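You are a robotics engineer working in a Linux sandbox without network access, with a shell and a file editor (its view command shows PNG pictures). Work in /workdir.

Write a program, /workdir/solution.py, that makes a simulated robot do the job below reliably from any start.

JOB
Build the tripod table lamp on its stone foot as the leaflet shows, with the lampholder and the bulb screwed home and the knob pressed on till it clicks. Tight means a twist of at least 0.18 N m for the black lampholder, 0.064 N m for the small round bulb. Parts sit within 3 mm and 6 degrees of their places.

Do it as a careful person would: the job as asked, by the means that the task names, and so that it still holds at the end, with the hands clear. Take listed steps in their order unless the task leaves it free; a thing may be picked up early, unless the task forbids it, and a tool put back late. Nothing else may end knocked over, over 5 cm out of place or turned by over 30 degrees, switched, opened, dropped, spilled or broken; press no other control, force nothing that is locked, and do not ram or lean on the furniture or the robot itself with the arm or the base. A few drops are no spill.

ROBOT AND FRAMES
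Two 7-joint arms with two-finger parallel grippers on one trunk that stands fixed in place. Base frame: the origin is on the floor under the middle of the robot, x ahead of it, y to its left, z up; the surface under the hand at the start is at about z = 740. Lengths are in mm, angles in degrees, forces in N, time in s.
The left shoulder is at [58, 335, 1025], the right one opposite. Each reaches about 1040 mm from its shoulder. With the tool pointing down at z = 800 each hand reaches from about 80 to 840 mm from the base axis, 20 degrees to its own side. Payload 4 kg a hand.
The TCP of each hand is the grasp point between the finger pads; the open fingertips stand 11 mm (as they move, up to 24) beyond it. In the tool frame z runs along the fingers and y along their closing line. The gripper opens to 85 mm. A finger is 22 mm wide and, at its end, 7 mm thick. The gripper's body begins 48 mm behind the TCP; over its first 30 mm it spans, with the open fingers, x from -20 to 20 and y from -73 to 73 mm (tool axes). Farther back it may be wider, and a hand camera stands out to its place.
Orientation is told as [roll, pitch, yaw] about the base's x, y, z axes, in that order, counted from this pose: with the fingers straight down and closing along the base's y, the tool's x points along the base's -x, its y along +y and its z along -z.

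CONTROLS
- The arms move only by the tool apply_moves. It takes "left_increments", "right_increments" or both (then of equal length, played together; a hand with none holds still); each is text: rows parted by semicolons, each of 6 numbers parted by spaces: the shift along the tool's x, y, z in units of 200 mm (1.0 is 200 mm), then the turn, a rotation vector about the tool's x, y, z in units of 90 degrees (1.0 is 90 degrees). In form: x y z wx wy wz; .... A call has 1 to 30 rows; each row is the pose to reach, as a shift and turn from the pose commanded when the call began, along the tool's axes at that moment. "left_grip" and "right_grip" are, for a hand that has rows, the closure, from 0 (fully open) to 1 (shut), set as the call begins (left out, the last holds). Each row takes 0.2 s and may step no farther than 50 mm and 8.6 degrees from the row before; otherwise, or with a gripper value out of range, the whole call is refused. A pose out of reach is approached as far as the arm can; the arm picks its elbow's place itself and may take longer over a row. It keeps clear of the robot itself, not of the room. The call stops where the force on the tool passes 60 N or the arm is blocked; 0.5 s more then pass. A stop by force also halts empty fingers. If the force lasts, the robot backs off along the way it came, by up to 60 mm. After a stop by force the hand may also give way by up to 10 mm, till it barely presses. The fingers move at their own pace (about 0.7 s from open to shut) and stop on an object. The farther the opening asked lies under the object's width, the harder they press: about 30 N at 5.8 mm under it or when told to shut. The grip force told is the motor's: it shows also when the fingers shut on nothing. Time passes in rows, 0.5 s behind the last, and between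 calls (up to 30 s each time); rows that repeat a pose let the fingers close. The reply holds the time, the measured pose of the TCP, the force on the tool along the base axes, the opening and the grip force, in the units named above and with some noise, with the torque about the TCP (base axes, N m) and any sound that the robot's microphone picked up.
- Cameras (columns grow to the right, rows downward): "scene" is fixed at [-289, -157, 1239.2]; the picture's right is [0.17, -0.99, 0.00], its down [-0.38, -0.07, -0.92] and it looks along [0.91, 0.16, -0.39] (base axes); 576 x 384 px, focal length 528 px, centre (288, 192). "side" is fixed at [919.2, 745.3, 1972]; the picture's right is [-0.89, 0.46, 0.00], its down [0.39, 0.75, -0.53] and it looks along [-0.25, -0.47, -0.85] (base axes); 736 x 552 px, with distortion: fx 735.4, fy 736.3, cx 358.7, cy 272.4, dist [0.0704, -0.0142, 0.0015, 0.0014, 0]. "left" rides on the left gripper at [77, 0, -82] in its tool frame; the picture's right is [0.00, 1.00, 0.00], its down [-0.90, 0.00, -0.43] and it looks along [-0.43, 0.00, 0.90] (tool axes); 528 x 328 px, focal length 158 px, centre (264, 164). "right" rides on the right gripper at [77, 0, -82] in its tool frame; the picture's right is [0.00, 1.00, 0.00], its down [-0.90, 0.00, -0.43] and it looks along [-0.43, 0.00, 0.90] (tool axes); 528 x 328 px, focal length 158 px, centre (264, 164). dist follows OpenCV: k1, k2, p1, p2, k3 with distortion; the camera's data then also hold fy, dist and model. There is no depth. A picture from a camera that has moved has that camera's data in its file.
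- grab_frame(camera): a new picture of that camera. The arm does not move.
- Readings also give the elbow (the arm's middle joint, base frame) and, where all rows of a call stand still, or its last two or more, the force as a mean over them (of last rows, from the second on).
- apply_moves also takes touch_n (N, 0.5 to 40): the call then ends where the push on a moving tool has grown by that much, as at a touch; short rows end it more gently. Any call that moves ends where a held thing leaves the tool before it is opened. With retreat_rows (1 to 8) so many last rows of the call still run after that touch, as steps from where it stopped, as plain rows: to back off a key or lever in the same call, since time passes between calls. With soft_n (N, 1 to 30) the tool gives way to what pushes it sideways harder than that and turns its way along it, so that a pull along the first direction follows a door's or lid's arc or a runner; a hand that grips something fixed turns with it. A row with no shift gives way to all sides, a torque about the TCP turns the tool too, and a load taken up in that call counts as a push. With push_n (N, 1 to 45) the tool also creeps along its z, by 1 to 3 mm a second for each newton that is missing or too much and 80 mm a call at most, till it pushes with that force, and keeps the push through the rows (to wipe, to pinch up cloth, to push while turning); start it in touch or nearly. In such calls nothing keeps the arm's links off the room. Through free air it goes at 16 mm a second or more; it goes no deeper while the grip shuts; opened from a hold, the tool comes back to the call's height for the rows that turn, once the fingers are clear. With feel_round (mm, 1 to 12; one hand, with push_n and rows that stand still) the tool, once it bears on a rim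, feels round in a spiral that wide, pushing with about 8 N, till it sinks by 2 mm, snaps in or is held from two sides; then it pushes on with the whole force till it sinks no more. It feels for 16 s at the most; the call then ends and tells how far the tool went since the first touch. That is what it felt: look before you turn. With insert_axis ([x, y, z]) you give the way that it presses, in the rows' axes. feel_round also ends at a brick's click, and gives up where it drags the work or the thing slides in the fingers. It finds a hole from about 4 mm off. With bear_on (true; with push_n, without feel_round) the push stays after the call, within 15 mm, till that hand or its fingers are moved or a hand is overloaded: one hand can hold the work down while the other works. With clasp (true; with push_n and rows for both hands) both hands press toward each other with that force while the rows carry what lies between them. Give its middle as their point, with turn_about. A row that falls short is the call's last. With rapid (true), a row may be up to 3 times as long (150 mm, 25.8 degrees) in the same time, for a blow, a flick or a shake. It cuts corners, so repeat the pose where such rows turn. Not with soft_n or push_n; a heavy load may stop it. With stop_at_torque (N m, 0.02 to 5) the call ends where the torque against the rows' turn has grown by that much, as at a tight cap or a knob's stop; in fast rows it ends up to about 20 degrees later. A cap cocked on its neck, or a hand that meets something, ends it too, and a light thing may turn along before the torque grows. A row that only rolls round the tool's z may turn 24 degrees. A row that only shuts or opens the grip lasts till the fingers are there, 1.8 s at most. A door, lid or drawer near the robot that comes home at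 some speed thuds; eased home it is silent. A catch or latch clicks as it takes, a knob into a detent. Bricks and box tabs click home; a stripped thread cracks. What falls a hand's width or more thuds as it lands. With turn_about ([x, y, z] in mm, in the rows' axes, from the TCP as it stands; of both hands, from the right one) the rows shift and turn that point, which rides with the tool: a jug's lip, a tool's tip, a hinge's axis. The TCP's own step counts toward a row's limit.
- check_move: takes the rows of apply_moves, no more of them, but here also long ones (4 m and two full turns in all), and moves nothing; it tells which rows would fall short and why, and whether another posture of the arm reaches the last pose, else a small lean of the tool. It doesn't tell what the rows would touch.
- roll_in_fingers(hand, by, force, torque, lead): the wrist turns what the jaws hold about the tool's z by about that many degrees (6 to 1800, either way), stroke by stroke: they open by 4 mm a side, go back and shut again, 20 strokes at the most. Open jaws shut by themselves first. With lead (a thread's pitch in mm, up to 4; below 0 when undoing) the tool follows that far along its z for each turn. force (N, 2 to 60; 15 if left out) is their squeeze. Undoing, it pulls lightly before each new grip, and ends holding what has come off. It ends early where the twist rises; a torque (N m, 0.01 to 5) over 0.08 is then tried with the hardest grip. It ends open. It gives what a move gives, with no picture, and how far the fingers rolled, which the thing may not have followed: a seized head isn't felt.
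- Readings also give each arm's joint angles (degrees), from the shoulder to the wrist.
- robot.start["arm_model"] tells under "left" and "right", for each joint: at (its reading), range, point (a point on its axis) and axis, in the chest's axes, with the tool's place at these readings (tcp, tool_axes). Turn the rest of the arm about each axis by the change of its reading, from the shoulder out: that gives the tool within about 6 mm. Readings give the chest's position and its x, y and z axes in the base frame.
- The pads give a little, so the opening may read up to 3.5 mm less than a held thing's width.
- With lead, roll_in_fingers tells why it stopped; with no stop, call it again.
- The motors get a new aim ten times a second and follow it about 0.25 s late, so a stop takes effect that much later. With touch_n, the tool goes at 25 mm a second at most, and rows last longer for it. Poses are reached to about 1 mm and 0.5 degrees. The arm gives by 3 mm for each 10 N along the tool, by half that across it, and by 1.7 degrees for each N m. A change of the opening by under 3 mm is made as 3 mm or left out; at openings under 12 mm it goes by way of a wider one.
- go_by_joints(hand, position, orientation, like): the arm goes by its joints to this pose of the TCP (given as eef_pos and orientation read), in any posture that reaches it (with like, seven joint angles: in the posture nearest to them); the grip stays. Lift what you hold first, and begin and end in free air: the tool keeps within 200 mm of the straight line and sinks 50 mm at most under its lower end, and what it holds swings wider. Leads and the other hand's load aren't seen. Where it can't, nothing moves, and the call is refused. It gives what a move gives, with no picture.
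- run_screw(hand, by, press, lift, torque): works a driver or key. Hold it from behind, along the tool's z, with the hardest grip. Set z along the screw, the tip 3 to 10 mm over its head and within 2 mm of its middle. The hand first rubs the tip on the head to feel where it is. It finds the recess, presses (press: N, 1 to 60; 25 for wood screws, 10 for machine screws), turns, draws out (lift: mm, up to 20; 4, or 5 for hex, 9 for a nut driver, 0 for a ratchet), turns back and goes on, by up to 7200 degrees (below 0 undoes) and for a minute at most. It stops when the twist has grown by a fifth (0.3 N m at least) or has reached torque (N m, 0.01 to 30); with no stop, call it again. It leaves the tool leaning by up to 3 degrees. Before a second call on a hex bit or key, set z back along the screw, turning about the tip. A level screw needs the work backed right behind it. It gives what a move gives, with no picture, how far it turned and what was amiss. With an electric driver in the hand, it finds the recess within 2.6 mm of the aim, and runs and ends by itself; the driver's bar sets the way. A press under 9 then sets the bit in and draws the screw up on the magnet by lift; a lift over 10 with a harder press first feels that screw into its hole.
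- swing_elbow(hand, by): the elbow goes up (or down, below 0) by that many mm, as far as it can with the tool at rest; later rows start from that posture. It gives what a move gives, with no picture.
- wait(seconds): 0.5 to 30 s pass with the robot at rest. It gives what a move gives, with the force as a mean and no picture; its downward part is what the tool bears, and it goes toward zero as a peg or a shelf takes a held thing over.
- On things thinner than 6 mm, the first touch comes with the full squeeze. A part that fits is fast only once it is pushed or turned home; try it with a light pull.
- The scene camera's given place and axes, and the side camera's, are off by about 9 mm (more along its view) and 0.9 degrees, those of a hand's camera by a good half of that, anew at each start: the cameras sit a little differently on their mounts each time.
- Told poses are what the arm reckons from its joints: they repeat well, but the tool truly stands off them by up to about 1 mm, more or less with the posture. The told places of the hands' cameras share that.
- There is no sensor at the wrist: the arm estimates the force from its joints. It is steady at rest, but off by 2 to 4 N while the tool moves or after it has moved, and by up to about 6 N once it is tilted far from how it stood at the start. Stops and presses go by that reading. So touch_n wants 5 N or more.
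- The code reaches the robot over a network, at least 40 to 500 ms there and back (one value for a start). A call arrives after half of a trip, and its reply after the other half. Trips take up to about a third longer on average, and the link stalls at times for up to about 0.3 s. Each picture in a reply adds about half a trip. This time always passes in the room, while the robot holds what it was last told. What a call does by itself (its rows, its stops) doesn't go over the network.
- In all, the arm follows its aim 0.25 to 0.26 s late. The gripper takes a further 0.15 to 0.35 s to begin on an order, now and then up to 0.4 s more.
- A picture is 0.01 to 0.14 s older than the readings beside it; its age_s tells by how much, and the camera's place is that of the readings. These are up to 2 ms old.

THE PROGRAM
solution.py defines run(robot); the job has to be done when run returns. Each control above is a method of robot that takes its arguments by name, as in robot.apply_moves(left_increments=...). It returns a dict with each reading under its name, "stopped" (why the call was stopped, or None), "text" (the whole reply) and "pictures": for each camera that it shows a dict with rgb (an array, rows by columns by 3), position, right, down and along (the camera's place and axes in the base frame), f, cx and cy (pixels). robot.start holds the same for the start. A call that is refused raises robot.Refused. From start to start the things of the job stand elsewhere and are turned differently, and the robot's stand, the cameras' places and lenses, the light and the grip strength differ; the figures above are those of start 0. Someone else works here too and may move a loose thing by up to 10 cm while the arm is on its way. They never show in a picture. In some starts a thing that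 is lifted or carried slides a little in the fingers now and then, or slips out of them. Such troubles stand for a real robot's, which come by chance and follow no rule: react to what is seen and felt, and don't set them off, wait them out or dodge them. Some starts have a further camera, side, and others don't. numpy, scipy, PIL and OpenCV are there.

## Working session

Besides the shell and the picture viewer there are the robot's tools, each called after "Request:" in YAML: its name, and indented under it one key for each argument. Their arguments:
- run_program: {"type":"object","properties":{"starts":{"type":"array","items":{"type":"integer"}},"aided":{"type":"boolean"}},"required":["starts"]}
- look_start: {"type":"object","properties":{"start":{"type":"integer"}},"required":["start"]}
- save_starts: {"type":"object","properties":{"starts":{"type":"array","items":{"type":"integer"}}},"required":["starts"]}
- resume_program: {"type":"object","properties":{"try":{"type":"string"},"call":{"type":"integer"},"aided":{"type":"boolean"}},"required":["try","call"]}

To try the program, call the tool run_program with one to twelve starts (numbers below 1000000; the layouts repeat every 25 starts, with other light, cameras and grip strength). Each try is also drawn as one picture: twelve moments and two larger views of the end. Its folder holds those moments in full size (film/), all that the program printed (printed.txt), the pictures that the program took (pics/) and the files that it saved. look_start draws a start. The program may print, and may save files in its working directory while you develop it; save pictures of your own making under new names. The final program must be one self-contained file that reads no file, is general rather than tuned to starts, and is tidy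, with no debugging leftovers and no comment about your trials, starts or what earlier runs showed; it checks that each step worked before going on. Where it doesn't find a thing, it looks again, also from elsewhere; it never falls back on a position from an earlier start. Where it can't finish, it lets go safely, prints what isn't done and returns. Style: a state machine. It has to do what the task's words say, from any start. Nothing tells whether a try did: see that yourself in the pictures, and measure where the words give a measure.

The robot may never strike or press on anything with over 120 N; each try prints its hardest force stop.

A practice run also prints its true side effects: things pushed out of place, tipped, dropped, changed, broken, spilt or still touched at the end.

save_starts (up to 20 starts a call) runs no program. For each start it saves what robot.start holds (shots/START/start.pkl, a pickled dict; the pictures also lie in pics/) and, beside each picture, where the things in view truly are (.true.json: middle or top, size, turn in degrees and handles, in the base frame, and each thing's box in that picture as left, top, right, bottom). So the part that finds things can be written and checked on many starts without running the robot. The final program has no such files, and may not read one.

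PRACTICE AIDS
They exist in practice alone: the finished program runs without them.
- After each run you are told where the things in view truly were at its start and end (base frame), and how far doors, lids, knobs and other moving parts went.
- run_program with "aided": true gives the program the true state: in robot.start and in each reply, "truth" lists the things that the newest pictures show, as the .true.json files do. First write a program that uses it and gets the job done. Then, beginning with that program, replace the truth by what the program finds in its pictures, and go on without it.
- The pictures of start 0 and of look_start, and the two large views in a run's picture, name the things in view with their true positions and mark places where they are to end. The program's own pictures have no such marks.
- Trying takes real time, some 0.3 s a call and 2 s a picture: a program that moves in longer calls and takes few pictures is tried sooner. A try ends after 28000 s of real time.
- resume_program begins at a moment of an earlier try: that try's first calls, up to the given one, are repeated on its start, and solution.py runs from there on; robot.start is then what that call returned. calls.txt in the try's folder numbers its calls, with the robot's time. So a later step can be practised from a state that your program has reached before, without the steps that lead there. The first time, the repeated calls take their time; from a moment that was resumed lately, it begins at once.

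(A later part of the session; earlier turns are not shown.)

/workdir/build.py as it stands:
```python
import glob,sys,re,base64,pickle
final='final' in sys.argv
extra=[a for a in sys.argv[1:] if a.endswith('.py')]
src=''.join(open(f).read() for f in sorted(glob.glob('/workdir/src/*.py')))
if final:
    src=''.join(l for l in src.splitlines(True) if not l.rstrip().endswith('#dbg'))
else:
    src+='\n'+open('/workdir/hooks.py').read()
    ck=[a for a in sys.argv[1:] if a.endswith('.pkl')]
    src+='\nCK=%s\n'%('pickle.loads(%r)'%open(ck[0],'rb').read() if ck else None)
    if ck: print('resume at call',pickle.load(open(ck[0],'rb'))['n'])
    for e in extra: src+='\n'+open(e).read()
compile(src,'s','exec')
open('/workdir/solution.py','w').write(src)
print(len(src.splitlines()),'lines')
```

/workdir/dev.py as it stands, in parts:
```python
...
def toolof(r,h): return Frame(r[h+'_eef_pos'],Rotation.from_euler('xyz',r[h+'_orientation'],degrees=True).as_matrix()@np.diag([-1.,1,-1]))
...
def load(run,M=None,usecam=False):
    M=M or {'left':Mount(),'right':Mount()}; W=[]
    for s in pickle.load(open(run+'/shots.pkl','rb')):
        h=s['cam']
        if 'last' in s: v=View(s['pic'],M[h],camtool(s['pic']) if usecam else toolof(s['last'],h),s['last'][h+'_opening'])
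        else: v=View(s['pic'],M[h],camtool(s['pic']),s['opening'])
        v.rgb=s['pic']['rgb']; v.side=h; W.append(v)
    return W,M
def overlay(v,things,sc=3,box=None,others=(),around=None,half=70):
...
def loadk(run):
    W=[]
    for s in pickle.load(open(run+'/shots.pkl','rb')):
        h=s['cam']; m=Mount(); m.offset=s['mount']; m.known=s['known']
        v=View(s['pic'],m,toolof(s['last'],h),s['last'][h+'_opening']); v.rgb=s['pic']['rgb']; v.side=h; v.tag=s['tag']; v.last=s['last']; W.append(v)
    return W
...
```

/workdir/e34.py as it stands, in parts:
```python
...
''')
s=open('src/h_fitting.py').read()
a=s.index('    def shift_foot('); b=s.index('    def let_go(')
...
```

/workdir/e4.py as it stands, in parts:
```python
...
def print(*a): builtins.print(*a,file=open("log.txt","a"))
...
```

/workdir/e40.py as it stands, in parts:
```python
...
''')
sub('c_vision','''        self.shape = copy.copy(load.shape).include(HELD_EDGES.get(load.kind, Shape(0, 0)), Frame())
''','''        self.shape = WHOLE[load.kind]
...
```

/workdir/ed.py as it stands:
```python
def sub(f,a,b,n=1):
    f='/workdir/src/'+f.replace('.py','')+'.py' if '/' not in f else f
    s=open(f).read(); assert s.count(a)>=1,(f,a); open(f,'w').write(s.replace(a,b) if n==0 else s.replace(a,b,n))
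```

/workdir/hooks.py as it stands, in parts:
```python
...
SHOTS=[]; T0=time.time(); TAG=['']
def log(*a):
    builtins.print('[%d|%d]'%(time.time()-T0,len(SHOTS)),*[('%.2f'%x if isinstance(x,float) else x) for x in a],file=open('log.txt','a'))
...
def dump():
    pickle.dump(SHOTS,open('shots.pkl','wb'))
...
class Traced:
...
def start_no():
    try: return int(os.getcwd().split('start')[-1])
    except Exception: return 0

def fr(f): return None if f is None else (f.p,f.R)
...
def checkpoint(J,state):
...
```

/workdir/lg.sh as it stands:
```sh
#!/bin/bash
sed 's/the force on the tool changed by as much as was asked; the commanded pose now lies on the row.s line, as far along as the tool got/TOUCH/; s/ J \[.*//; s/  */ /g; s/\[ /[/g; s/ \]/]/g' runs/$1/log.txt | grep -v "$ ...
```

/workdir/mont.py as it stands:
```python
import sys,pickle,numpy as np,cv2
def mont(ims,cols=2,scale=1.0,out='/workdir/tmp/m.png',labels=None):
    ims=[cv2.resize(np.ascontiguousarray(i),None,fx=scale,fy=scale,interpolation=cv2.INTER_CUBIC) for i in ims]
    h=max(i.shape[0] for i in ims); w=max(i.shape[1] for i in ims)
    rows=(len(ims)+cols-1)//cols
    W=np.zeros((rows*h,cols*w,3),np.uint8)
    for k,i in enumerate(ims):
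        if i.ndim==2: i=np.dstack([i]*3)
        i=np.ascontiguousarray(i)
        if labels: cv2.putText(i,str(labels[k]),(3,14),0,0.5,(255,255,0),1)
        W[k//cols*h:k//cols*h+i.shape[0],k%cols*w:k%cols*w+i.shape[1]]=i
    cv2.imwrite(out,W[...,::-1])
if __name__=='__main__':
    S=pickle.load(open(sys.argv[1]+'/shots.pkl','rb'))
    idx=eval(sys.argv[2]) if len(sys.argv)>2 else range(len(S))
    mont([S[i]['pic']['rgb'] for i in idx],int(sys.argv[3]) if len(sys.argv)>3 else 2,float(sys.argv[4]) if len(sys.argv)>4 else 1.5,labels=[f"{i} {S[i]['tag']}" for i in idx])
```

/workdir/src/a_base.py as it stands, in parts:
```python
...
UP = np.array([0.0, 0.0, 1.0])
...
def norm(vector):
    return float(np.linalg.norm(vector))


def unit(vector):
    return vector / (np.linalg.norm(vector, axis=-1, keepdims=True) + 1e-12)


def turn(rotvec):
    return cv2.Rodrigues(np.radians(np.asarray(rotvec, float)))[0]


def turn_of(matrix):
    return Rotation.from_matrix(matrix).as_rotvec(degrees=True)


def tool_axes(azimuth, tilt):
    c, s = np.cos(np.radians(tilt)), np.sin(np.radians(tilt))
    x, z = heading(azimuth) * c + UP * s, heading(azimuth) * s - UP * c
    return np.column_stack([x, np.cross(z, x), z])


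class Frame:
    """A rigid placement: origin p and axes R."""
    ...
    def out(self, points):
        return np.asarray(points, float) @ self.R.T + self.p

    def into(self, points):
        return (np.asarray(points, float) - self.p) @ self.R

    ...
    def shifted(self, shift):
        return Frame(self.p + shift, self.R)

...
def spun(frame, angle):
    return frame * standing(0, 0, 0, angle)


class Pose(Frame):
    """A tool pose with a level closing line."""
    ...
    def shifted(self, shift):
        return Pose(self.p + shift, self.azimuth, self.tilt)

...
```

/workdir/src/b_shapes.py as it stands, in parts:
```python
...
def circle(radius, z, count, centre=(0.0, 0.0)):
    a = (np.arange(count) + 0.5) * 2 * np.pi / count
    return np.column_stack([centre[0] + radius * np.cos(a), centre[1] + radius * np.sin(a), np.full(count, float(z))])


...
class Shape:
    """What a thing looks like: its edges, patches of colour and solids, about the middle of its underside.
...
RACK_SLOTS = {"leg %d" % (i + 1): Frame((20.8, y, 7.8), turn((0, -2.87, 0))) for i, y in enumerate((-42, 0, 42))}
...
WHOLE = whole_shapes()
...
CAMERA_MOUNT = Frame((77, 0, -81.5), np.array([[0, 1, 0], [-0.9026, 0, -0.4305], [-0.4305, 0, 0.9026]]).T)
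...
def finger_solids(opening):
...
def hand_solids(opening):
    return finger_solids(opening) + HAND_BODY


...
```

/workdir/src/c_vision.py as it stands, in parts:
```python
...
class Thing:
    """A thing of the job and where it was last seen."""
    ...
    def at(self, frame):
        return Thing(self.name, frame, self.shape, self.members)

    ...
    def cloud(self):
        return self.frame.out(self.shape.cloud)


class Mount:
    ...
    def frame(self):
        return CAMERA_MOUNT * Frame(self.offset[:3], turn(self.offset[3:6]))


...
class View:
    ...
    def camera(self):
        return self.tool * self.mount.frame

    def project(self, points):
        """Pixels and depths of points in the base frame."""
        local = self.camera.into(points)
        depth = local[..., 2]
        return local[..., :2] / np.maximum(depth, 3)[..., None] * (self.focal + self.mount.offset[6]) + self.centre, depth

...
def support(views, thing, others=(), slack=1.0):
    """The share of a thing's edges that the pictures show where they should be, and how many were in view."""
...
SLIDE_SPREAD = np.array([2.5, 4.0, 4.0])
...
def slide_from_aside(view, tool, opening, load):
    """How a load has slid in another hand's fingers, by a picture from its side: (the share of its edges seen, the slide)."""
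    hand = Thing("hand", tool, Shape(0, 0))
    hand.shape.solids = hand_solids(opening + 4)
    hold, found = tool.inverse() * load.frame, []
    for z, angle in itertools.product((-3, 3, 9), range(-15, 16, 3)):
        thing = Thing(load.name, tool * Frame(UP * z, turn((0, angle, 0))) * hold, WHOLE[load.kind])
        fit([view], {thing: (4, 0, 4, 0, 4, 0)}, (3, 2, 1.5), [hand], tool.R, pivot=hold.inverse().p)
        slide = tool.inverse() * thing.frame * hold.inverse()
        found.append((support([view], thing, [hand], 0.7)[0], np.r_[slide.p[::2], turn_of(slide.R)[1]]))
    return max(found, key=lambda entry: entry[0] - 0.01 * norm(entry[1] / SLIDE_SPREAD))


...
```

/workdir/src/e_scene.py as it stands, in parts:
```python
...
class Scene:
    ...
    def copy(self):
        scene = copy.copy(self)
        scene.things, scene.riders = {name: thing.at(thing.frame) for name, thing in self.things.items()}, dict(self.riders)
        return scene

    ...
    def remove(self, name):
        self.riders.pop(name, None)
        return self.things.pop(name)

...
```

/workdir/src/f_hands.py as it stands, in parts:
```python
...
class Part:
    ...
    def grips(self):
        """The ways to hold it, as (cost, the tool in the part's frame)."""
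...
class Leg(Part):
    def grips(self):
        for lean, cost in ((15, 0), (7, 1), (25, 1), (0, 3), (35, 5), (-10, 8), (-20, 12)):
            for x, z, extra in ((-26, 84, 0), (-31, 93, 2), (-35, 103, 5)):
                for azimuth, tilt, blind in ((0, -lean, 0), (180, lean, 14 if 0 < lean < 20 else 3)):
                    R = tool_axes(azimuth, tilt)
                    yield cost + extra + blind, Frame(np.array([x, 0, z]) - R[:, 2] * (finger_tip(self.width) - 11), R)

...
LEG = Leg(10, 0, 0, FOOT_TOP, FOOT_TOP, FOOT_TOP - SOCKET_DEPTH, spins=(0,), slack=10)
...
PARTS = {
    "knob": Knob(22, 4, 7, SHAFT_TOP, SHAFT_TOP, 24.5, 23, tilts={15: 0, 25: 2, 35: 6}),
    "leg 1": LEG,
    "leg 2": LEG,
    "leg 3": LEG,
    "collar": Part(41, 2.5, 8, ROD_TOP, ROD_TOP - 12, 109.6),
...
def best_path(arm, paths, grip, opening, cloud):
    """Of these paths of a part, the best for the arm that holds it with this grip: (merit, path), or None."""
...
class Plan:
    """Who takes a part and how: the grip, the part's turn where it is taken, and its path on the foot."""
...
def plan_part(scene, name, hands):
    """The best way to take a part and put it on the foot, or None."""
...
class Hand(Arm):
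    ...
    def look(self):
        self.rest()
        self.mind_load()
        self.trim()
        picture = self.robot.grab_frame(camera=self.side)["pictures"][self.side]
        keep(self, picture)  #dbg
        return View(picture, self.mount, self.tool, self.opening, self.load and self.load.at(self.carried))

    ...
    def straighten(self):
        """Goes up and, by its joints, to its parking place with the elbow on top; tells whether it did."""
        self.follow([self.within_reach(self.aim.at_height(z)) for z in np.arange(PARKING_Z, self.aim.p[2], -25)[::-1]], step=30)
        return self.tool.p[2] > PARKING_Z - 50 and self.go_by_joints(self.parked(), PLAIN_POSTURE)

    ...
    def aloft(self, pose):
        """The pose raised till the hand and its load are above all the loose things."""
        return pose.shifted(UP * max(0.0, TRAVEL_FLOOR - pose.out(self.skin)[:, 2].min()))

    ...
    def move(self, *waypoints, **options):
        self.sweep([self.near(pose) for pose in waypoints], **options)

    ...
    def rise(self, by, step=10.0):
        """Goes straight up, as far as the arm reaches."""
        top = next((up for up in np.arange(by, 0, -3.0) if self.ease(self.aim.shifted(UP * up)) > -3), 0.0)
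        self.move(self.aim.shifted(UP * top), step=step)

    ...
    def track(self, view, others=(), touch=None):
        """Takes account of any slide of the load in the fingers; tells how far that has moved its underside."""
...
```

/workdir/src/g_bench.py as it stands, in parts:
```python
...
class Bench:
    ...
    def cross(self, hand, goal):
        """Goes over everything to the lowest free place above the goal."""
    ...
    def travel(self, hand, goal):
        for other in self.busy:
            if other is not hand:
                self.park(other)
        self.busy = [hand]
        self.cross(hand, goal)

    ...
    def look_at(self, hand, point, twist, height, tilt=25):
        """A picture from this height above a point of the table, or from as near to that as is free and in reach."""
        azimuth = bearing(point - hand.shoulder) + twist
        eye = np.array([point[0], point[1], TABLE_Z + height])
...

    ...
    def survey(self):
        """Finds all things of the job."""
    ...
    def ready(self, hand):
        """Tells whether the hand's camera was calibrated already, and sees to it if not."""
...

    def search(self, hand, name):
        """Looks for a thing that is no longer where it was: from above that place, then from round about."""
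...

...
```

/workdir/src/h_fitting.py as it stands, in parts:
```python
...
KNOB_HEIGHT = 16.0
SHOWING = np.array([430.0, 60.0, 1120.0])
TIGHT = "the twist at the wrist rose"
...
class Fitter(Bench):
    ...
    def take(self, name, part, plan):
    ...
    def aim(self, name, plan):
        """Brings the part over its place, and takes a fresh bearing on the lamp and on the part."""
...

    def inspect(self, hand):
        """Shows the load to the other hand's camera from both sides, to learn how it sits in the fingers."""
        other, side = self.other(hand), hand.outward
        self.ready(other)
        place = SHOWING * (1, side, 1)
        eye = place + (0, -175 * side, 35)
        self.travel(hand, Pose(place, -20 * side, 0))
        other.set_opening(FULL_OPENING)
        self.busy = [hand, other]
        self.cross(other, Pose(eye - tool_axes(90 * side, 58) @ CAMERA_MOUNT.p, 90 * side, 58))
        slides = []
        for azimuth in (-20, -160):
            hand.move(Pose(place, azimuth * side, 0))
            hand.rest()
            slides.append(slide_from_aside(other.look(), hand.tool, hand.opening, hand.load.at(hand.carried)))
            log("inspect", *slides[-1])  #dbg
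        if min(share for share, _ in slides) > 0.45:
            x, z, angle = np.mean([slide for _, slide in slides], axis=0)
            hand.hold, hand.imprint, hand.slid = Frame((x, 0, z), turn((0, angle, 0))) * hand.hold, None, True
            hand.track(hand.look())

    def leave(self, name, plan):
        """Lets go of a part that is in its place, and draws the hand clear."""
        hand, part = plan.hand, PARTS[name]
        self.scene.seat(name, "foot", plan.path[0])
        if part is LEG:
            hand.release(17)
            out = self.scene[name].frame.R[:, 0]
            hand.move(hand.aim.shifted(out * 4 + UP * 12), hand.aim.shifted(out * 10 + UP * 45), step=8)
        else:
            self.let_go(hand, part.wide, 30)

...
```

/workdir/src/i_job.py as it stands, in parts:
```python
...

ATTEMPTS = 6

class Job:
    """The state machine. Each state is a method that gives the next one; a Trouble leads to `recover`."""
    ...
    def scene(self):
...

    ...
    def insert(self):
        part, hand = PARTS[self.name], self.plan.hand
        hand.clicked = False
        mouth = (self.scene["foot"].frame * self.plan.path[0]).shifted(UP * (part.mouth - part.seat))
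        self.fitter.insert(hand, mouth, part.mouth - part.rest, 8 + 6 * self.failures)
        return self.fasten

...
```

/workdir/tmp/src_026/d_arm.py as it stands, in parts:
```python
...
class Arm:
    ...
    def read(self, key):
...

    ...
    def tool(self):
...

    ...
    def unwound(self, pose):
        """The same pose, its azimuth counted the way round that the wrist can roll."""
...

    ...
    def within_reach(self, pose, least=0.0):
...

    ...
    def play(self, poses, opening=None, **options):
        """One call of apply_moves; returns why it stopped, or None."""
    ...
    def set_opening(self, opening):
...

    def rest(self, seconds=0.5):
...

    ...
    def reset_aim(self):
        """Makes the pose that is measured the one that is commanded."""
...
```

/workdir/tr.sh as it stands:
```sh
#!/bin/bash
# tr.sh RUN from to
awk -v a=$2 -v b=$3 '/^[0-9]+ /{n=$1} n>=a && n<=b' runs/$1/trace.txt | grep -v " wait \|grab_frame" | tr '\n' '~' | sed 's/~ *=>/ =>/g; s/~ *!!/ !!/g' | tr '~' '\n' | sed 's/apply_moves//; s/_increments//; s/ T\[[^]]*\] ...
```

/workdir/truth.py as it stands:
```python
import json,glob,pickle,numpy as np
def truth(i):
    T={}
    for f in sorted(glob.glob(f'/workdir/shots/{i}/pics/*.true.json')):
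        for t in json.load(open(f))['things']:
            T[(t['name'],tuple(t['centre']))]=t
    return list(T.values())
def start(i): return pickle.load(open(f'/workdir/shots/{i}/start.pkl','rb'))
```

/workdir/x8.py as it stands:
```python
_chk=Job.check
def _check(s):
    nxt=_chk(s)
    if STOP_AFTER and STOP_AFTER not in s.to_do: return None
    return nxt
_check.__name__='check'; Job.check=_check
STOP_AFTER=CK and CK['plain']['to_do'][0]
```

View /workdir/tmp/m.png

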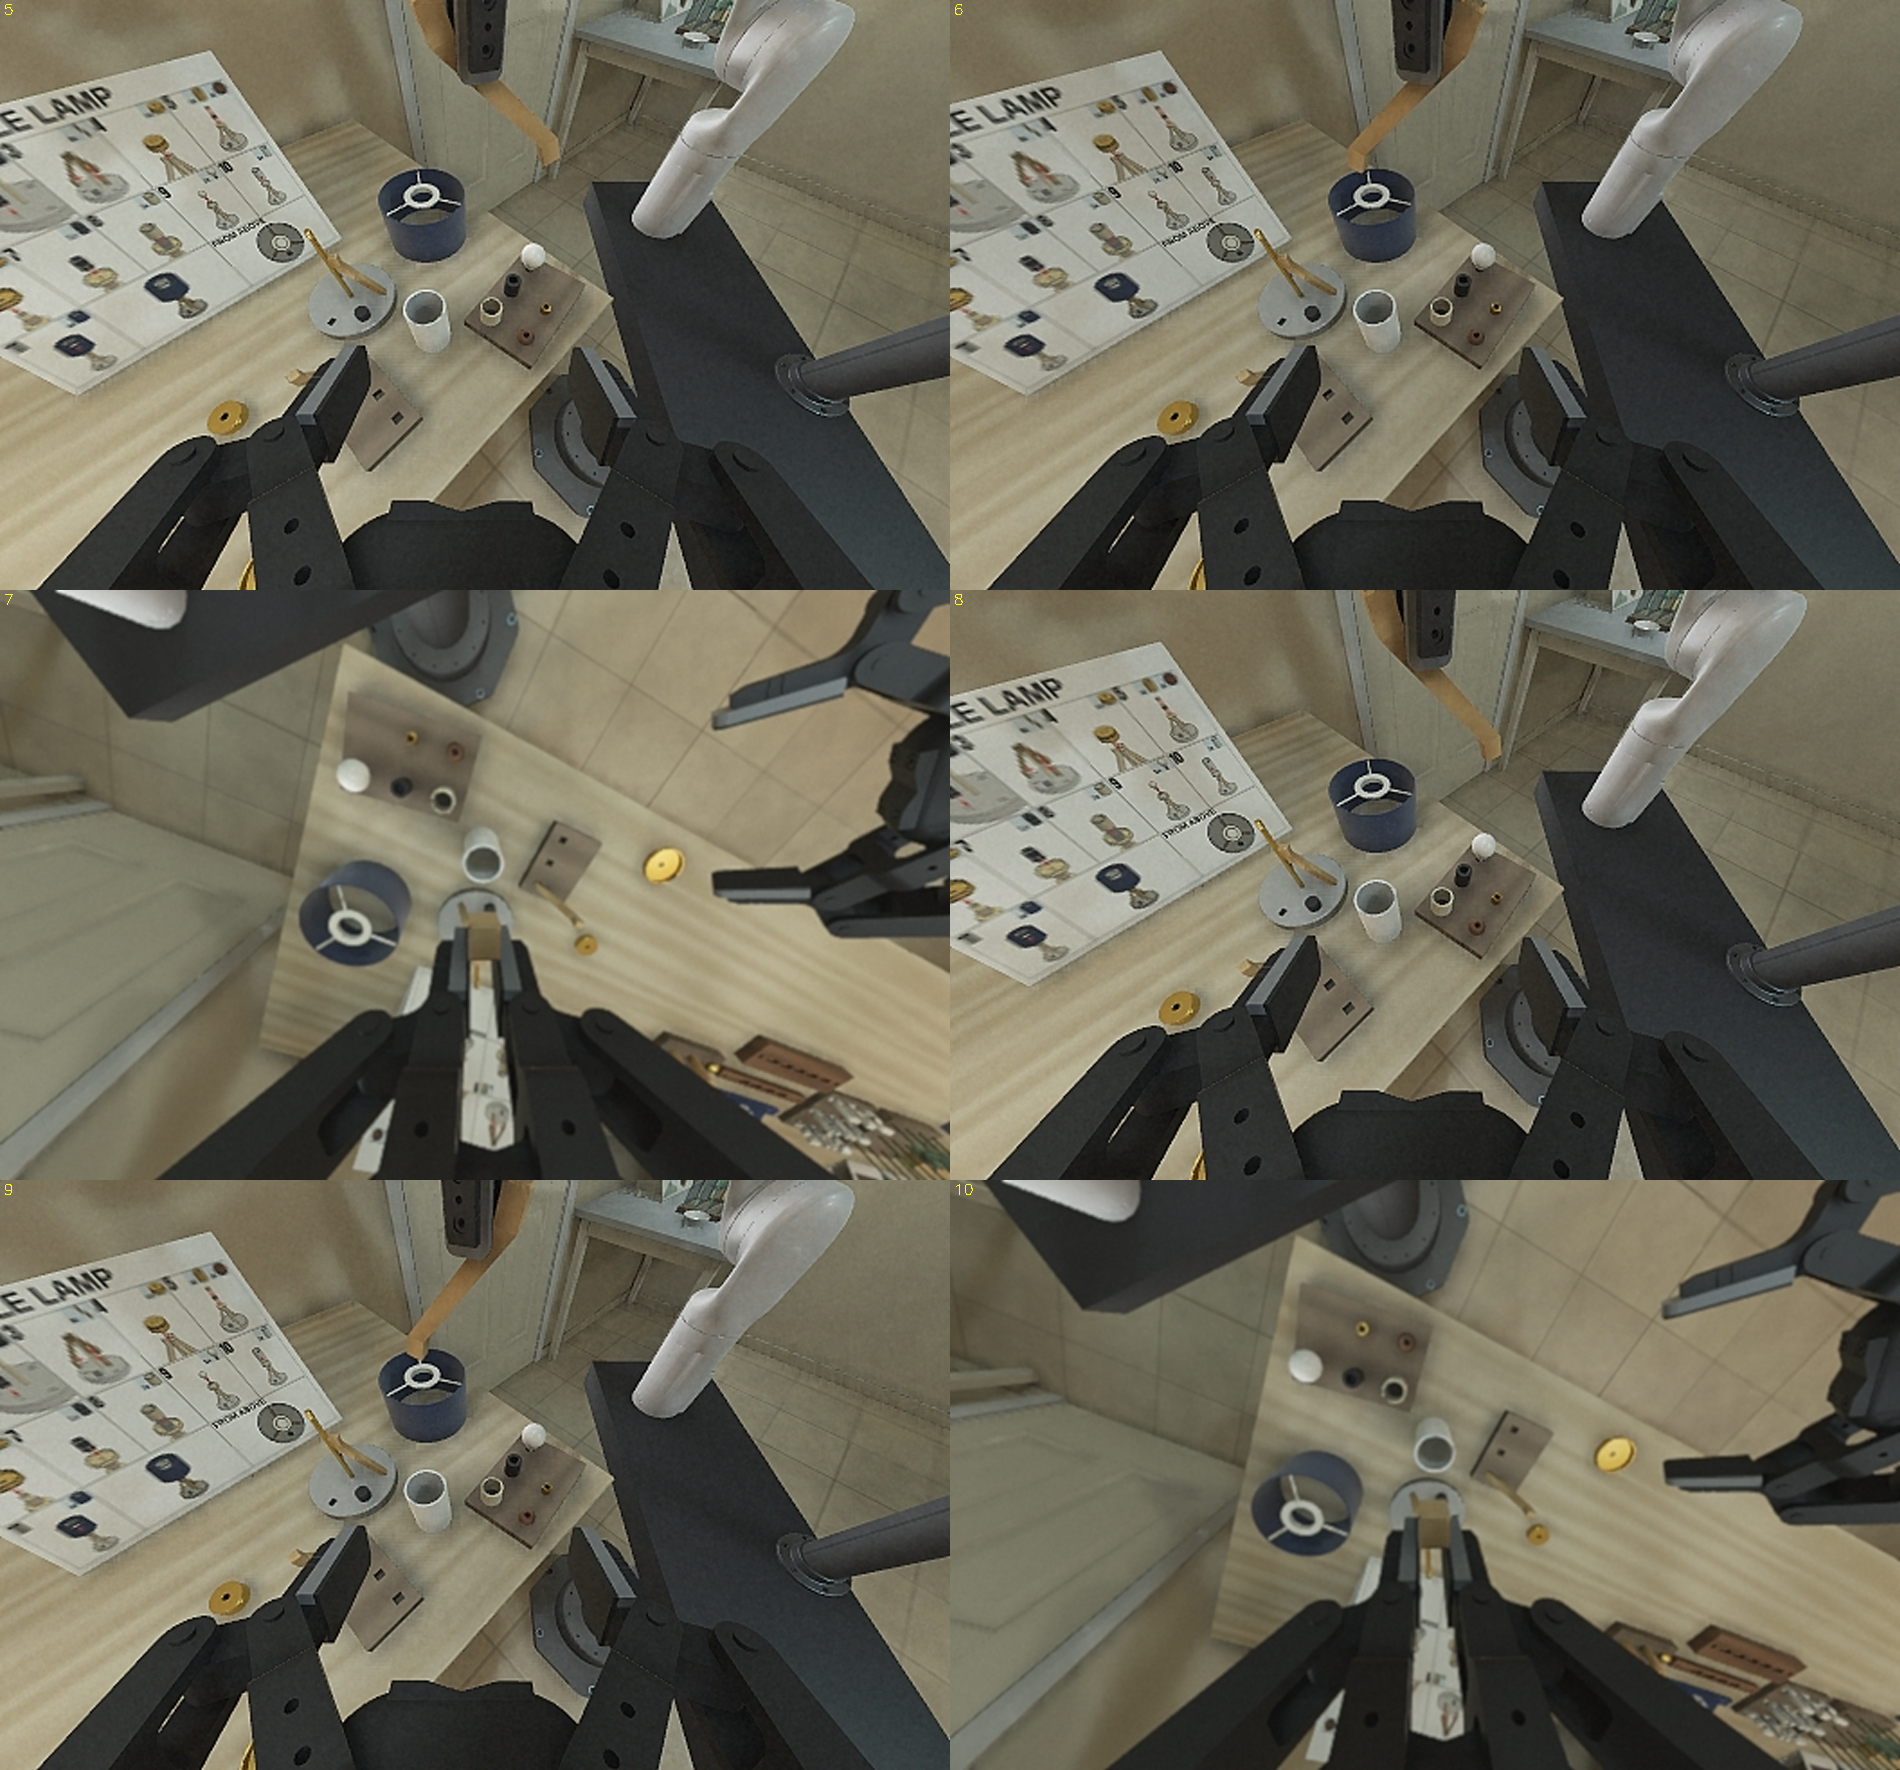

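```bash
cd /workdir; ./tr.sh 027_start130 225 275 190 | tail -22; cat > p2.py <<'E'
from dev import *
import re
run=sys.argv[1]; W=loadk(run); raw=pickle.load(open(run+'/shots.pkl','rb'))
ims=[]
for i in eval(sys.argv[2]):
    v=W[i]; h='right' if v.side=='left' else 'left'; tool=toolof(v.last,h); op=v.last[h+'_opening']
    n,p,R=[r['load'] for r in raw[:i] if r['load']][0]; hold=Frame(p,R)
    sh,sl=slide_from_aside(v,tool,op,Thing(n,tool*hold)); new=Frame((sl[0],0,sl[1]),turn((0,sl[2],0)))*hold
    print(i,sh,sl,'tip',new.p,'head',new.out((-41,0,114)),'cam',tool.into(v.camera.p),'mount',v.mount.offset)
    hand=Thing('hand',tool,Shape(0,0)); hand.shape.solids=hand_solids(op+4)
    im=overlay(v,[Thing(n,tool*new,WHOLE['leg'])],5,None,[hand])
    for s in finger_solids(op)[:2]:
        for u in v.project(tool.out(s.corners))[0]: cv2.circle(im,tuple(((u+.5)*5).astype(int).tolist()),3,(255,255,0),-1)
    ims.append(im[:550,1000:1700])
mont(ims,2,1.3)
E
python3 p2.py runs/027_start130 "[5,6,8,9]"
```

```text
233 {'left': '7 rows -> [-79.28 -0. 49.54 0. 0. 0.]'} => t553.2 p[430.1, 86.9, 1045.9] o[0.2, 58.2, 90.3] F[-2.7, -3.5, -1.4] op85.3 J[-39 28 -50 112 -48 53 116]
234 {'right': '1 rows -> [0. 0. 0. 0. 0. 0.]'} => t554.4 p[430.1, -58.6, 1118.7] o[0.1, -0.1, -160.2] F[-0.2, 0.5, 0.0] op9.9 J[18 23 -31 67 12 93 -26]
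238 {'right': '18 rows -> [0. 0. 0. -0. -0. -140.]'} => t562.0 p[429.8, -58.1, 1118.7] o[0.0, -0.2, -20.0] F[-0.4, 0.1, 0.1] op9.9 J[3 32 -64 67 28 97 101]
245 {'right': '3 rows -> [0. 0. -30. 0. 0. 0.]'} => t569.9 p[430.1, -58.2, 1149.2] o[0.0, -0.3, -20.2] F[0.0, 0.3, -0.5] op9.9 J[5 31 -64 61 28 102 102]
246 {'left': '7 rows -> [79.63 0. -49.76 0. 0. 0.]'} => t572.1 p[430.2, 86.9, 1140.5] o[0.1, 57.9, 90.3] F[-0.5, -2.9, -0.9] op85.3 J[-43 18 -51 102 -48 67 104]
247 {'left': '25 rows -> [-306.19 92.7 -490. 69.32 -25.23 -125.05]'} => t577.8 p[337.2, 664.3, 1140.3] o[0.1, -0.1, -130.1] F[-2.2, -1.8, -0.6] op85.3 J[-50 17 1 69 0 94 1]
248 go_by_joints {'hand': 'left', 'position': [337.3986721652119, 664.7991105411606, 1140.0], 'orientation': [0.0, 0.0, -130.0], 'like': [-50, 20, 0, 80, 0, 80, 0]} => t578.7 p[337.7, 664.2,
249 {'right': '18 rows -> [-0.68 -1.56 0. 0. 0. 140.]'} => t583.1 p[430.9, -59.9, 1148.5] o[0.1, 0.1, -160.3] F[-0.6, -0.8, 1.2] op9.9 J[18 23 -31 62 12 98 -26]
250 {'right': '2 rows -> [0. 0. 28.9 0. 0. 0.]'} => t584.4 p[430.5, -60.7, 1119.7] o[0.1, 0.1, -160.2] F[-1.4, -0.2, -1.2] op9.9 J[17 23 -31 68 12 92 -26]
251 {'left': '1 rows -> [0. 0. 0. 0. 0. 0.]', 'left_grip': 0.0} => t585.3 p[337.7, 664.3, 1140.2] o[0.0, -0.1, -130.2] F[-0.2, -2.8, -1.4] op85.3 J[-50 17 1 69 0 94 1]
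252 {'left': '25 rows -> [-383.34 442.54 0. -69.32 25.23 125.05]'} => t591.1 p[429.5, 86.3, 1139.5] o[-0.3, 58.0, 89.8] F[-1.8, -1.9, -0.4] op85.3 J[-42 18 -50 102 -49 67 104]
253 {'left': '7 rows -> [-79.28 -0. 49.54 0. 0. 0.]'} => t593.2 p[430.4, 86.1, 1046.1] o[-0.2, 58.1, 89.9] F[-2.5, 0.0, -2.7] op85.3 J[-39 28 -50 112 -48 53 116]
254 {'right': '1 rows -> [0. 0. 0. 0. 0. 0.]'} => t594.1 p[430.6, -60.4, 1119.8] o[0.1, 0.1, -160.2] F[0.3, -0.2, 0.1] op9.9 J[17 23 -31 68 12 92 -26]
258 {'right': '18 rows -> [0. 0. 0. -0. -0. -140.]'} => t601.8 p[430.0, -60.2, 1120.2] o[-0.1, 0.0, -20.3] F[0.8, -1.2, 0.0] op9.9 J[3 31 -63 67 27 97 101]
264 {'left': '7 rows -> [79.55 -0. -49.71 0. 0. 0.]'} => t608.9 p[429.9, 86.5, 1140.6] o[-0.3, 57.9, 90.0] F[-2.7, -2.4, -1.5] op85.3 J[-43 18 -51 102 -48 67 104]
265 {'left': '25 rows -> [-306.5 93.1 -490.51 69.32 -25.23 -125.05]'} => t614.6 p[336.7, 665.1, 1140.2] o[0.2, 0.0, -129.9] F[-1.9, -1.8, -2.2] op85.3 J[-50 17 0 69 0 94 1]
266 go_by_joints {'hand': 'left', 'position': [337.3986721652119, 664.7991105411606, 1140.0], 'orientation': [0.0, 0.0, -130.0], 'like': [-50, 20, 0, 80, 0, 80, 0]} => t615.6 p[336.8, 664.9,
267 {'right': '6 rows -> [-203.58 -96.35 0. -4.59 16.25 31.35]'} => t617.5 p[588.5, -220.2, 1120.7] o[0.2, 16.5, -51.8] F[-0.2, 0.6, -1.1] op9.9 J[-10 48 -56 33 24 114 103]
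268 {'right': '9 rows -> [-57.02 54.73 61.52 0. 0. 0.]'} => t620.2 p[654.2, -216.4, 1045.4] o[0.0, 16.4, -51.8] F[-1.0, 0.0, 0.1] op9.9 J[-3 59 -51 20 28 114 110]
271 {'right': '2 rows -> [40.59 26.34 12.16 -0.03 0. 0.11]'} => t623.2 p[648.6, -166.7, 1045.4] o[0.0, 16.4, -51.8] F[-0.4, -1.7, 0.3] op9.9 J[2 59 -50 20 27 112 105]
272 {'touch_n': 15, 'right': '11 rows -> [-51.03 11.15 148.29 0. 0. 0.]'} => t630.5 p[661.3, -165.3, 888.7] o[0.0, 16.4, -51.9] F[-0.5, -0.1, 0.8] op9.9 J[-6 65 -52 43 30 89 102]
275 {'touch_n': 10, 'right': '2 rows -> [12.29 -0.11 16. -0.03 0. 0.09]'} => t633.9 p[651.6, -152.2, 877.3] o[0.0, 16.4, -51.8] F[-0.4, 0.0, 0.8] op9.9 J[-6 65 -52 47 30 86 100]
5 0.8611111111111112 [-2.75  3.27  2.37] tip [-58.39   0.    83.8 ] head [22.96 -0.14 -5.97] cam [  57.07 -167.09  -38.99] mount [ 2.84  0.84 -3.75 -0.15 -0.23 -0.42 -0.25]
6 0.88 [-3.08  7.34  5.88] tip [-53.69   0.    91.13] head [22.01 -0.14 -3.46] cam [ 63.24 164.56 -38.62] mount [ 2.84  0.84 -3.75 -0.15 -0.23 -0.42 -0.25]
8 0.8636363636363636 [-3.19  6.43  6.28] tip [-53.22   0.    90.57] head [21.82 -0.14 -4.54] cam [  57.25 -168.35  -37.79] mount [ 2.84  0.84 -3.75 -0.15 -0.23 -0.42 -0.25]
9 0.9746870507999342 [-2.87 10.03 10.21] tip [-47.02   0.    97.39] head [21.33 -0.14 -2.63] cam [ 64.32 165.31 -37.48] mount [ 2.84  0.84 -3.75 -0.15 -0.23 -0.42 -0.25]
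```

View /workdir/tmp/m.png

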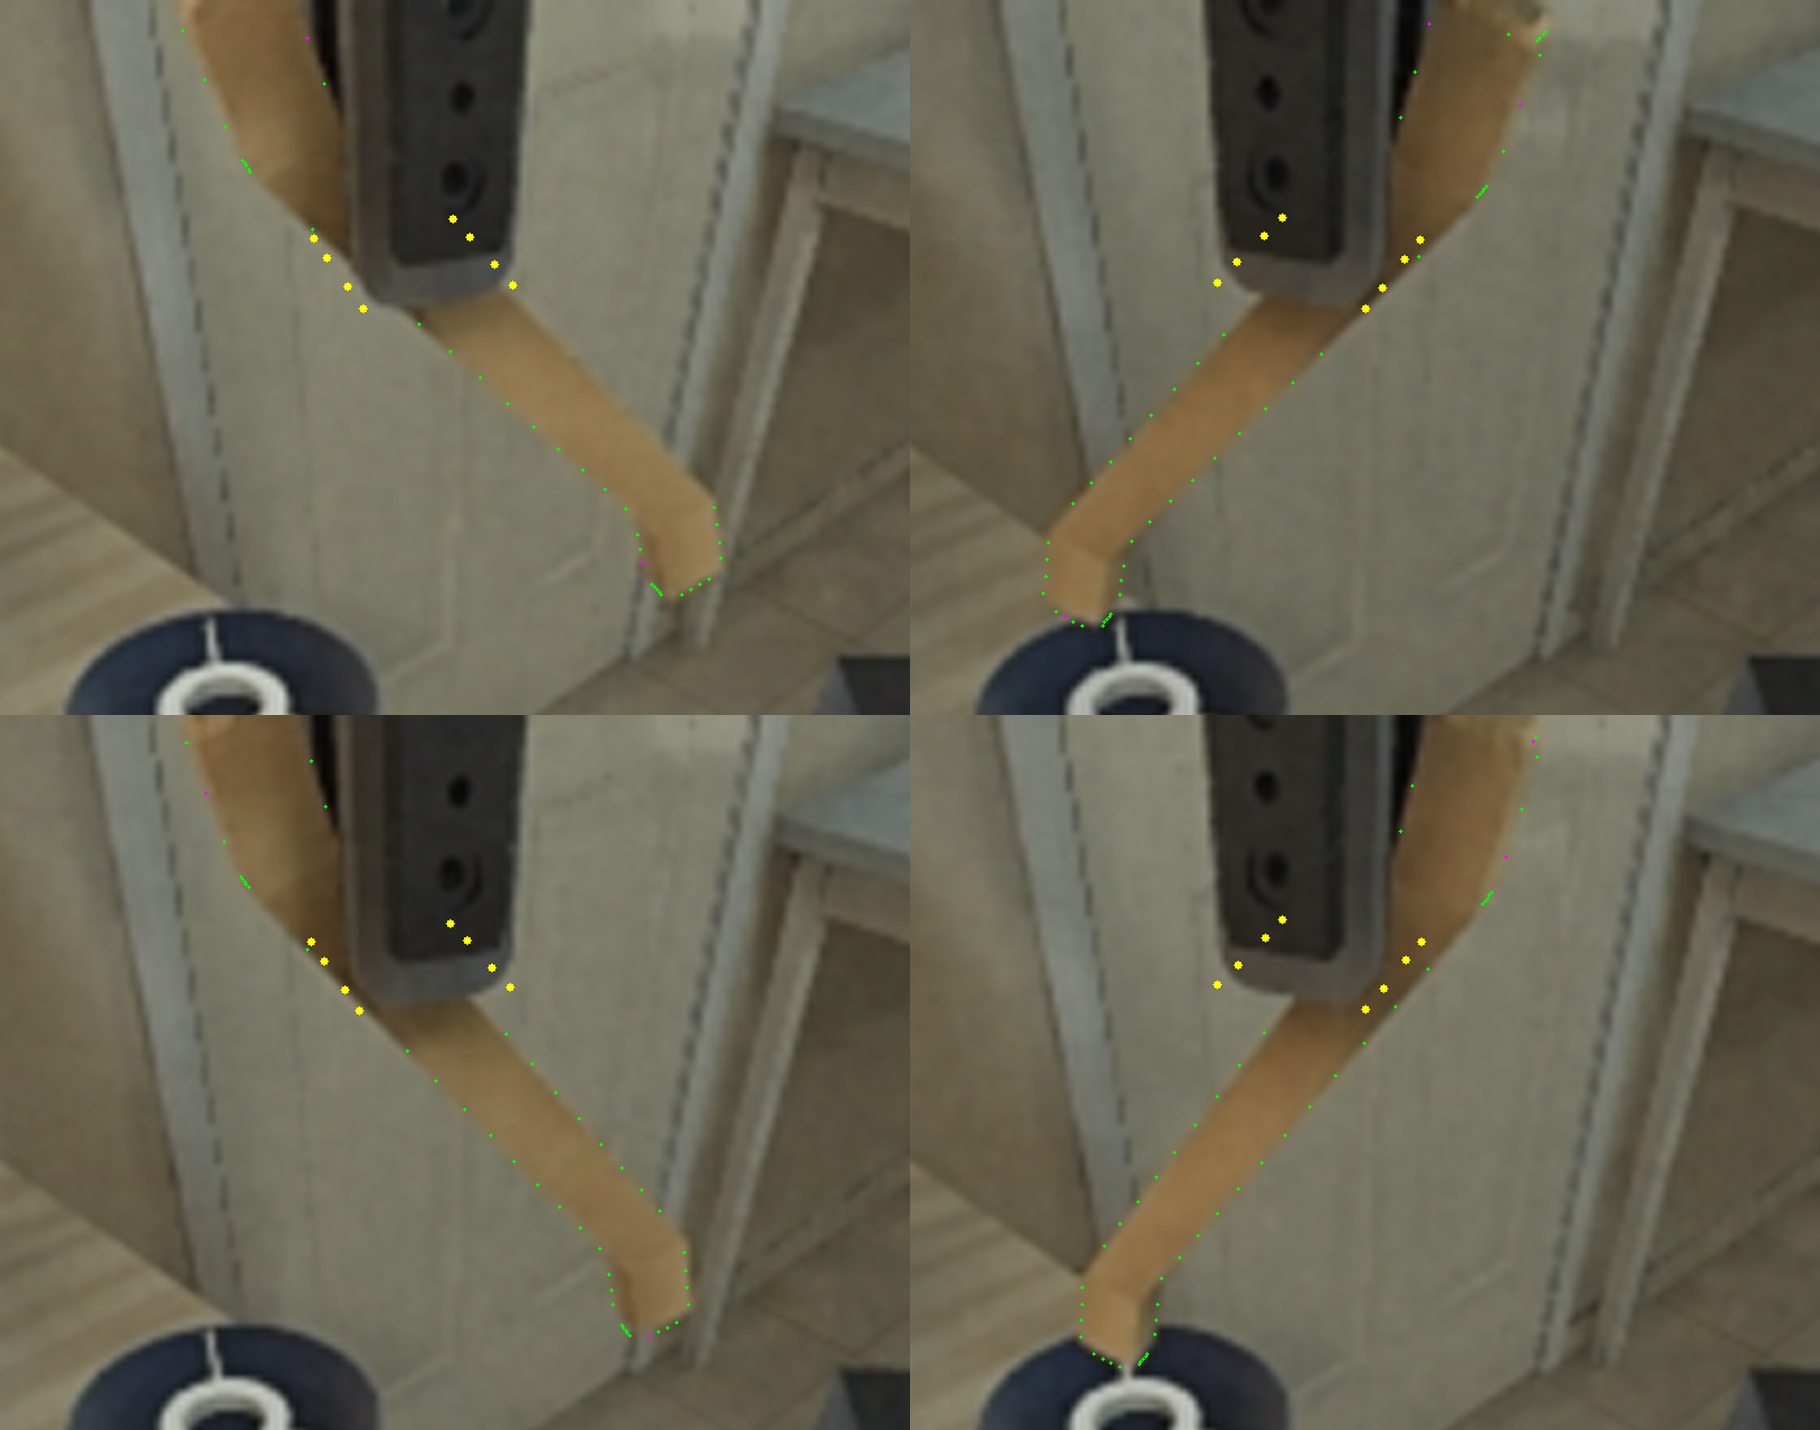

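```bash
cd /workdir; cat > e41.py <<'E'
from ed import sub
s=open('src/h_fitting.py').read()
a=s.index('    def inspect(self, hand):'); b=s.index('    def leave(self')
s=s[:a]+'''    def inspect(self, hand):
        """Shows the load to the other hand's camera from the side, to learn how it sits in the fingers."""
        other, side = self.other(hand), hand.outward
        self.ready(other)
        place = MEETING * (1, side, 1)
        self.travel(hand, Pose(place, 0, 0))
        self.busy.append(other)
        self.cross(other, Pose(place + (0, -170 * side, 48) - tool_axes(90 * side, 58) @ CAMERA_MOUNT.p, 90 * side, 58))
        for azimuth in (0, -25, 25):
            hand.move(Pose(place, azimuth, 0))
            hand.rest()
            share, slide = slide_from_aside(other.look(), hand.tool, hand.opening, hand.load.at(hand.carried))
            log("inspect", share, slide.p[::2], turn_of(slide.R)[1])  #dbg
            if share > 0.55:
                hand.hold, hand.imprint, hand.slid = slide * hand.hold, None, True
                hand.track(hand.look())
                return

'''+s[b:]
s=s.replace('SHOWING = ','MEETING = ')
open('src/h_fitting.py','w').write(s)
sub('c_vision','''        found.append((support([view], thing, [hand], 0.7)[0], np.r_[slide.p[::2], turn_of(slide.R)[1]]))
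    return max(found, key=lambda entry: entry[0] - 0.01 * norm(entry[1] / SLIDE_SPREAD))
''','''        found.append((support([view], thing, [hand], 0.7)[0], slide))
    return max(found, key=lambda entry: entry[0] - 0.003 * norm(entry[1].p))
''')
sub('i_job','ATTEMPTS = 6','ATTEMPTS = 10')
sub('i_job','8 + 6 * self.failures','min(8 + 5 * self.failures, 26)')
E
python3 e41.py; python3 build.py x8.py runs/026_start126/ck_255_choose_leg3.pkl
```

```text
resume at call 255
2143 lines
```

Request:
resume_program:
  try: "026_start126"
  call: 255

```text
start 126: the program ran to its end; ended at 662 s after 79 calls; force stops 0; side effects: tl leg2 is still touched; picture: runs/028_start126/film.png
truly, at the start (base frame, mm): stone lamp foot middle [727.0, -220.0, 825.0], turned -123.0 degrees; oak lamp leg middle [649.0, 18.0, 804.0], turned -142.0 degrees; oak lamp leg middle [675.0, -15.0, 804.0], turned -142.0 degrees; oak lamp leg middle [701.0, -48.0, 804.0], turned -142.0 degrees; brass leg collar middle [800.0, 80.0, 748.0], turned -91.0 degrees; walnut bead middle [407.0, -138.0, 766.0], turned -129.0 degrees; brass neck sleeve middle [369.0, -184.0, 766.0], turned -129.0 degrees; brass lamp cup middle [598.0, -82.0, 746.0], turned 47.0 degrees; cream cover sleeve middle [457.0, -178.0, 774.0], turned -129.0 degrees; opal diffuser tube middle [703.0, 136.0, 786.0], turned -127.0 degrees; navy lampshade middle [546.0, -372.0, 787.0], turned -120.0 degrees; black lampholder middle [419.0, -225.0, 775.0], turned -129.0 degrees; small round bulb middle [381.0, -271.0, 779.0], turned -129.0 degrees; black dimmer knob middle [331.0, -231.0, 766.0], turned -129.0 degrees; lamp fittings board middle [394.0, -204.0, 753.0], turned -129.0 degrees; leg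 rack middle [673.0, -17.0, 751.0], turned -142.0 degrees
truly, at the end (base frame, mm): stone lamp foot middle [679.0, -242.0, 825.0], turned -148.0 degrees; oak lamp leg middle [649.0, -243.0, 805.0], turned -178.0 degrees; oak lamp leg middle [695.0, -267.0, 805.0], turned -58.0 degrees; oak lamp leg middle [334.0, -656.0, 1092.0], turned 130.0 degrees; brass leg collar middle [800.0, 80.0, 748.0], turned -91.0 degrees; walnut bead middle [407.0, -138.0, 766.0], turned -129.0 degrees; brass neck sleeve middle [369.0, -184.0, 766.0], turned -129.0 degrees; brass lamp cup middle [598.0, -82.0, 746.0], turned 47.0 degrees; cream cover sleeve middle [457.0, -178.0, 774.0], turned -129.0 degrees; opal diffuser tube middle [703.0, 136.0, 786.0], turned -127.0 degrees; navy lampshade middle [546.0, -372.0, 787.0], turned -120.0 degrees; black lampholder middle [419.0, -225.0, 775.0], turned -129.0 degrees; small round bulb middle [381.0, -271.0, 779.0], turned -129.0 degrees; black dimmer knob middle [654.0, -202.0, 771.0], turned 122.0 degrees
Not done: leg 3, collar, bead, sleeve, cup, holder, cover, bulb, tube, shade (the leg 3 has slid in the fingers).
```

```bash
cd /workdir; ./lg.sh 028_start126 offset 160
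```

```text
[258|0] ===== leg 3 right 7.00 180.00 -23.67
[262|1] confirm rack [1.93 1.49 0.] 0.25 0.73 76
[262|1] confirm leg 3 [-0.17 0.06 0.] 0.79 28
[265|2] confirm rack [0.37 0.05 0.] -0.20 0.69 61
[265|2] confirm leg 3 [-0.14 -0.06 0.] 0.51 20
[267|2] grasp leg 3 op 10.00 y -0.01
[270|3] track leg 3 [0.63 -1.5] turn 0.2 under [0.63 0.5 1.45] margin -0.5 
[282|4] confirm foot [-0.47 0.49 0.] 0.16 0.93 146
[289|5] track end on [-2.43 -2.6] -1.55 13.83
[289|5] TROUBLE the leg 3 has slid in the fingers
[343|12] cal foot [678.55 -241.73 740.] 121.95 0.89 740
[343|12] cal shade [545.23 -372.56 740.] 30.17 0.94 534
[343|12] cal board [393.38 -204.45 740.] -129.22 0.92 1277
[343|12] cal rack [672.42 -17.85 740.] -141.68 1.00 125
[343|12] cal tube [702.91 136.73 740.] 0.00 0.94 128
[343|12] cal cup [598.69 -82.5 740.] 0.00 0.90 389
[343|12] cal collar [801.04 79.82 740.] 0.00 0.98 171
[343|12] mount left [-1.73 1.61 0.73 -0.02 0.31 0.02 -0.59]
[362|13] inspect 0.93 [-6.1 8.12] 6.15
[364|14] track leg 3 [0.07 0.03] turn 0.0 under [0.07 0. -0.02] margin 0.0 
[373|14] END ['leg 3', 'collar', 'bead', 'sleeve', 'cup', 'holder', 'cover', 'bulb', 'tube', 'shade']
```

```bash
cd /workdir; cat > x9.py <<'E'
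NAMES={'knob':'knob','collar':'collar','bead':'bead','sleeve':'neck sleeve','cup':'cup','holder':'lampholder','cover':'cover','bulb':'bulb','tube':'tube','shade':'lampshade','leg':'lamp leg'}
class Tr2(Traced):
    def __getattr__(s,name):
        f=Traced.__getattr__(s,name)
        def call(**k):
            r=f(**k)
            if name=='grab_frame':
                T=r.get('truth'); T=T.get('things',T) if isinstance(T,dict) else T; s.truth=T
            return r
        return call
def true_of(R,name,taken):
    c=[t for t in R.truth or [] if NAMES[name.split()[0]] in t['name'] and all(norm(np.array(t['centre'])-p)>4 for p in taken)]
    return c[0] if c else None
def run(robot):
    R=Tr2(robot); J=Job(R); B=J.fitter; rng=np.random.default_rng(start_no()); out=[]
    try:
        TAG[0]='survey'; B.survey(); checkpoint(J,J.choose)
        for name in ['knob','leg 1','collar','bead','sleeve','cup','holder','cover','bulb','leg 3','tube','leg 2','shade']:
          try:
            TAG[0]='take '+name
            part=PARTS[name]; cloud=B.scene.cloud([name]); th=B.scene[name]
            plan=plan_part(B.scene,name,B.hands)
            if not plan:
                lifts=[[spun(th.frame,s).shifted(UP*z) for z in (0,35)] for s in part.spins]
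                ways=[(best_path(h,lifts,g,part.wide,cloud),c,h,g) for c,g in part.grips() for h in B.hands]
                ways=[Plan(w[0]-c,h,g,w[1][0].yaw-th.frame.yaw,None) for w,c,h,g in ways if w]
                if not ways: log('no plan',name); continue
                plan=max(ways,key=lambda p:p.worth)
            h=plan.hand; B.ready(h)
            legs=[np.array(t['centre']) for t in R.truth if 'lamp leg' in t['name'] and norm(np.array(t['centre'])[:2]-th.frame.out((-20,0,57))[:2])>15] if part is LEG else []
            legs+=[o['p'] for o in out if o['name'].startswith('leg') and o['p'] is not None and part is LEG]+[B.scene[n].frame.out((-20.5,0,57)) for n in RACK_SLOTS if n!=name and n in B.scene.things and part is LEG]
            B.take(name,part,plan); B.scene.remove(name); h.rise(30,step=6); g=h.aim; TAG[0]='drop '+name
            f=B.scene['foot'].frame.p; q=g.p+(f-g.p)*rng.uniform(0.2,0.6)+np.r_[rng.uniform(-70,70,2),0]
            goal=h.aloft(h.within_reach(h.unwound(Pose(np.r_[q[:2],g.p[2]],g.azimuth,g.tilt)),5)); B.travel(h,goal)
            h.load=None; way=unit((f-g.p)*(1,1,0))*rng.uniform(0,25)
            h.play([h.within_reach(h.aim.shifted(way*k)) for k in (1,2,3)],min(85,part.width+8)); h.rest(3.0); c=h.tool.p.copy(); h.set_opening(85)
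            n0=len(SHOTS); t=None
            for tw in (-75,0,75): B.look_at(h,c,tw,380); t=true_of(R,name,legs) or t
            n1=len(SHOTS)
            if t and t['centre'][2]>700:
                p=np.array(t['centre']); TAG[0]='near '+name
                for tw in (-75,0,75): B.look_at(h,p,tw,215+t['centre'][2]-740); t=true_of(R,name,legs) or t
            log('dropped',name,'at',c,'->',t and {k:v for k,v in t.items() if k not in('name','box')},'dist %.0f'%norm((np.array(t['centre'])-c)[:2]) if t else '')
            out.append(dict(name=name,at=c,p=t and np.array(t['centre']),true=t,far=(n0,n1),near=(n1,len(SHOTS)),things={k:fr(x.frame) for k,x in B.scene.things.items()},riders={k:(b,fr(x)) for k,(b,x) in B.scene.riders.items()}))
          except Trouble as e:
            log('TROUBLE',name,e); h.load=None; h.set_opening(85); h.reset_aim(); h.straighten()
            if isinstance(e,Moved):
                try: B.search(h,e.name)
                except Trouble: pass
    except Exception: log(traceback.format_exc())
    pickle.dump(out,open('drops.pkl','wb')); dump()
E
python3 build.py x9.py
```

```text
2187 lines
```

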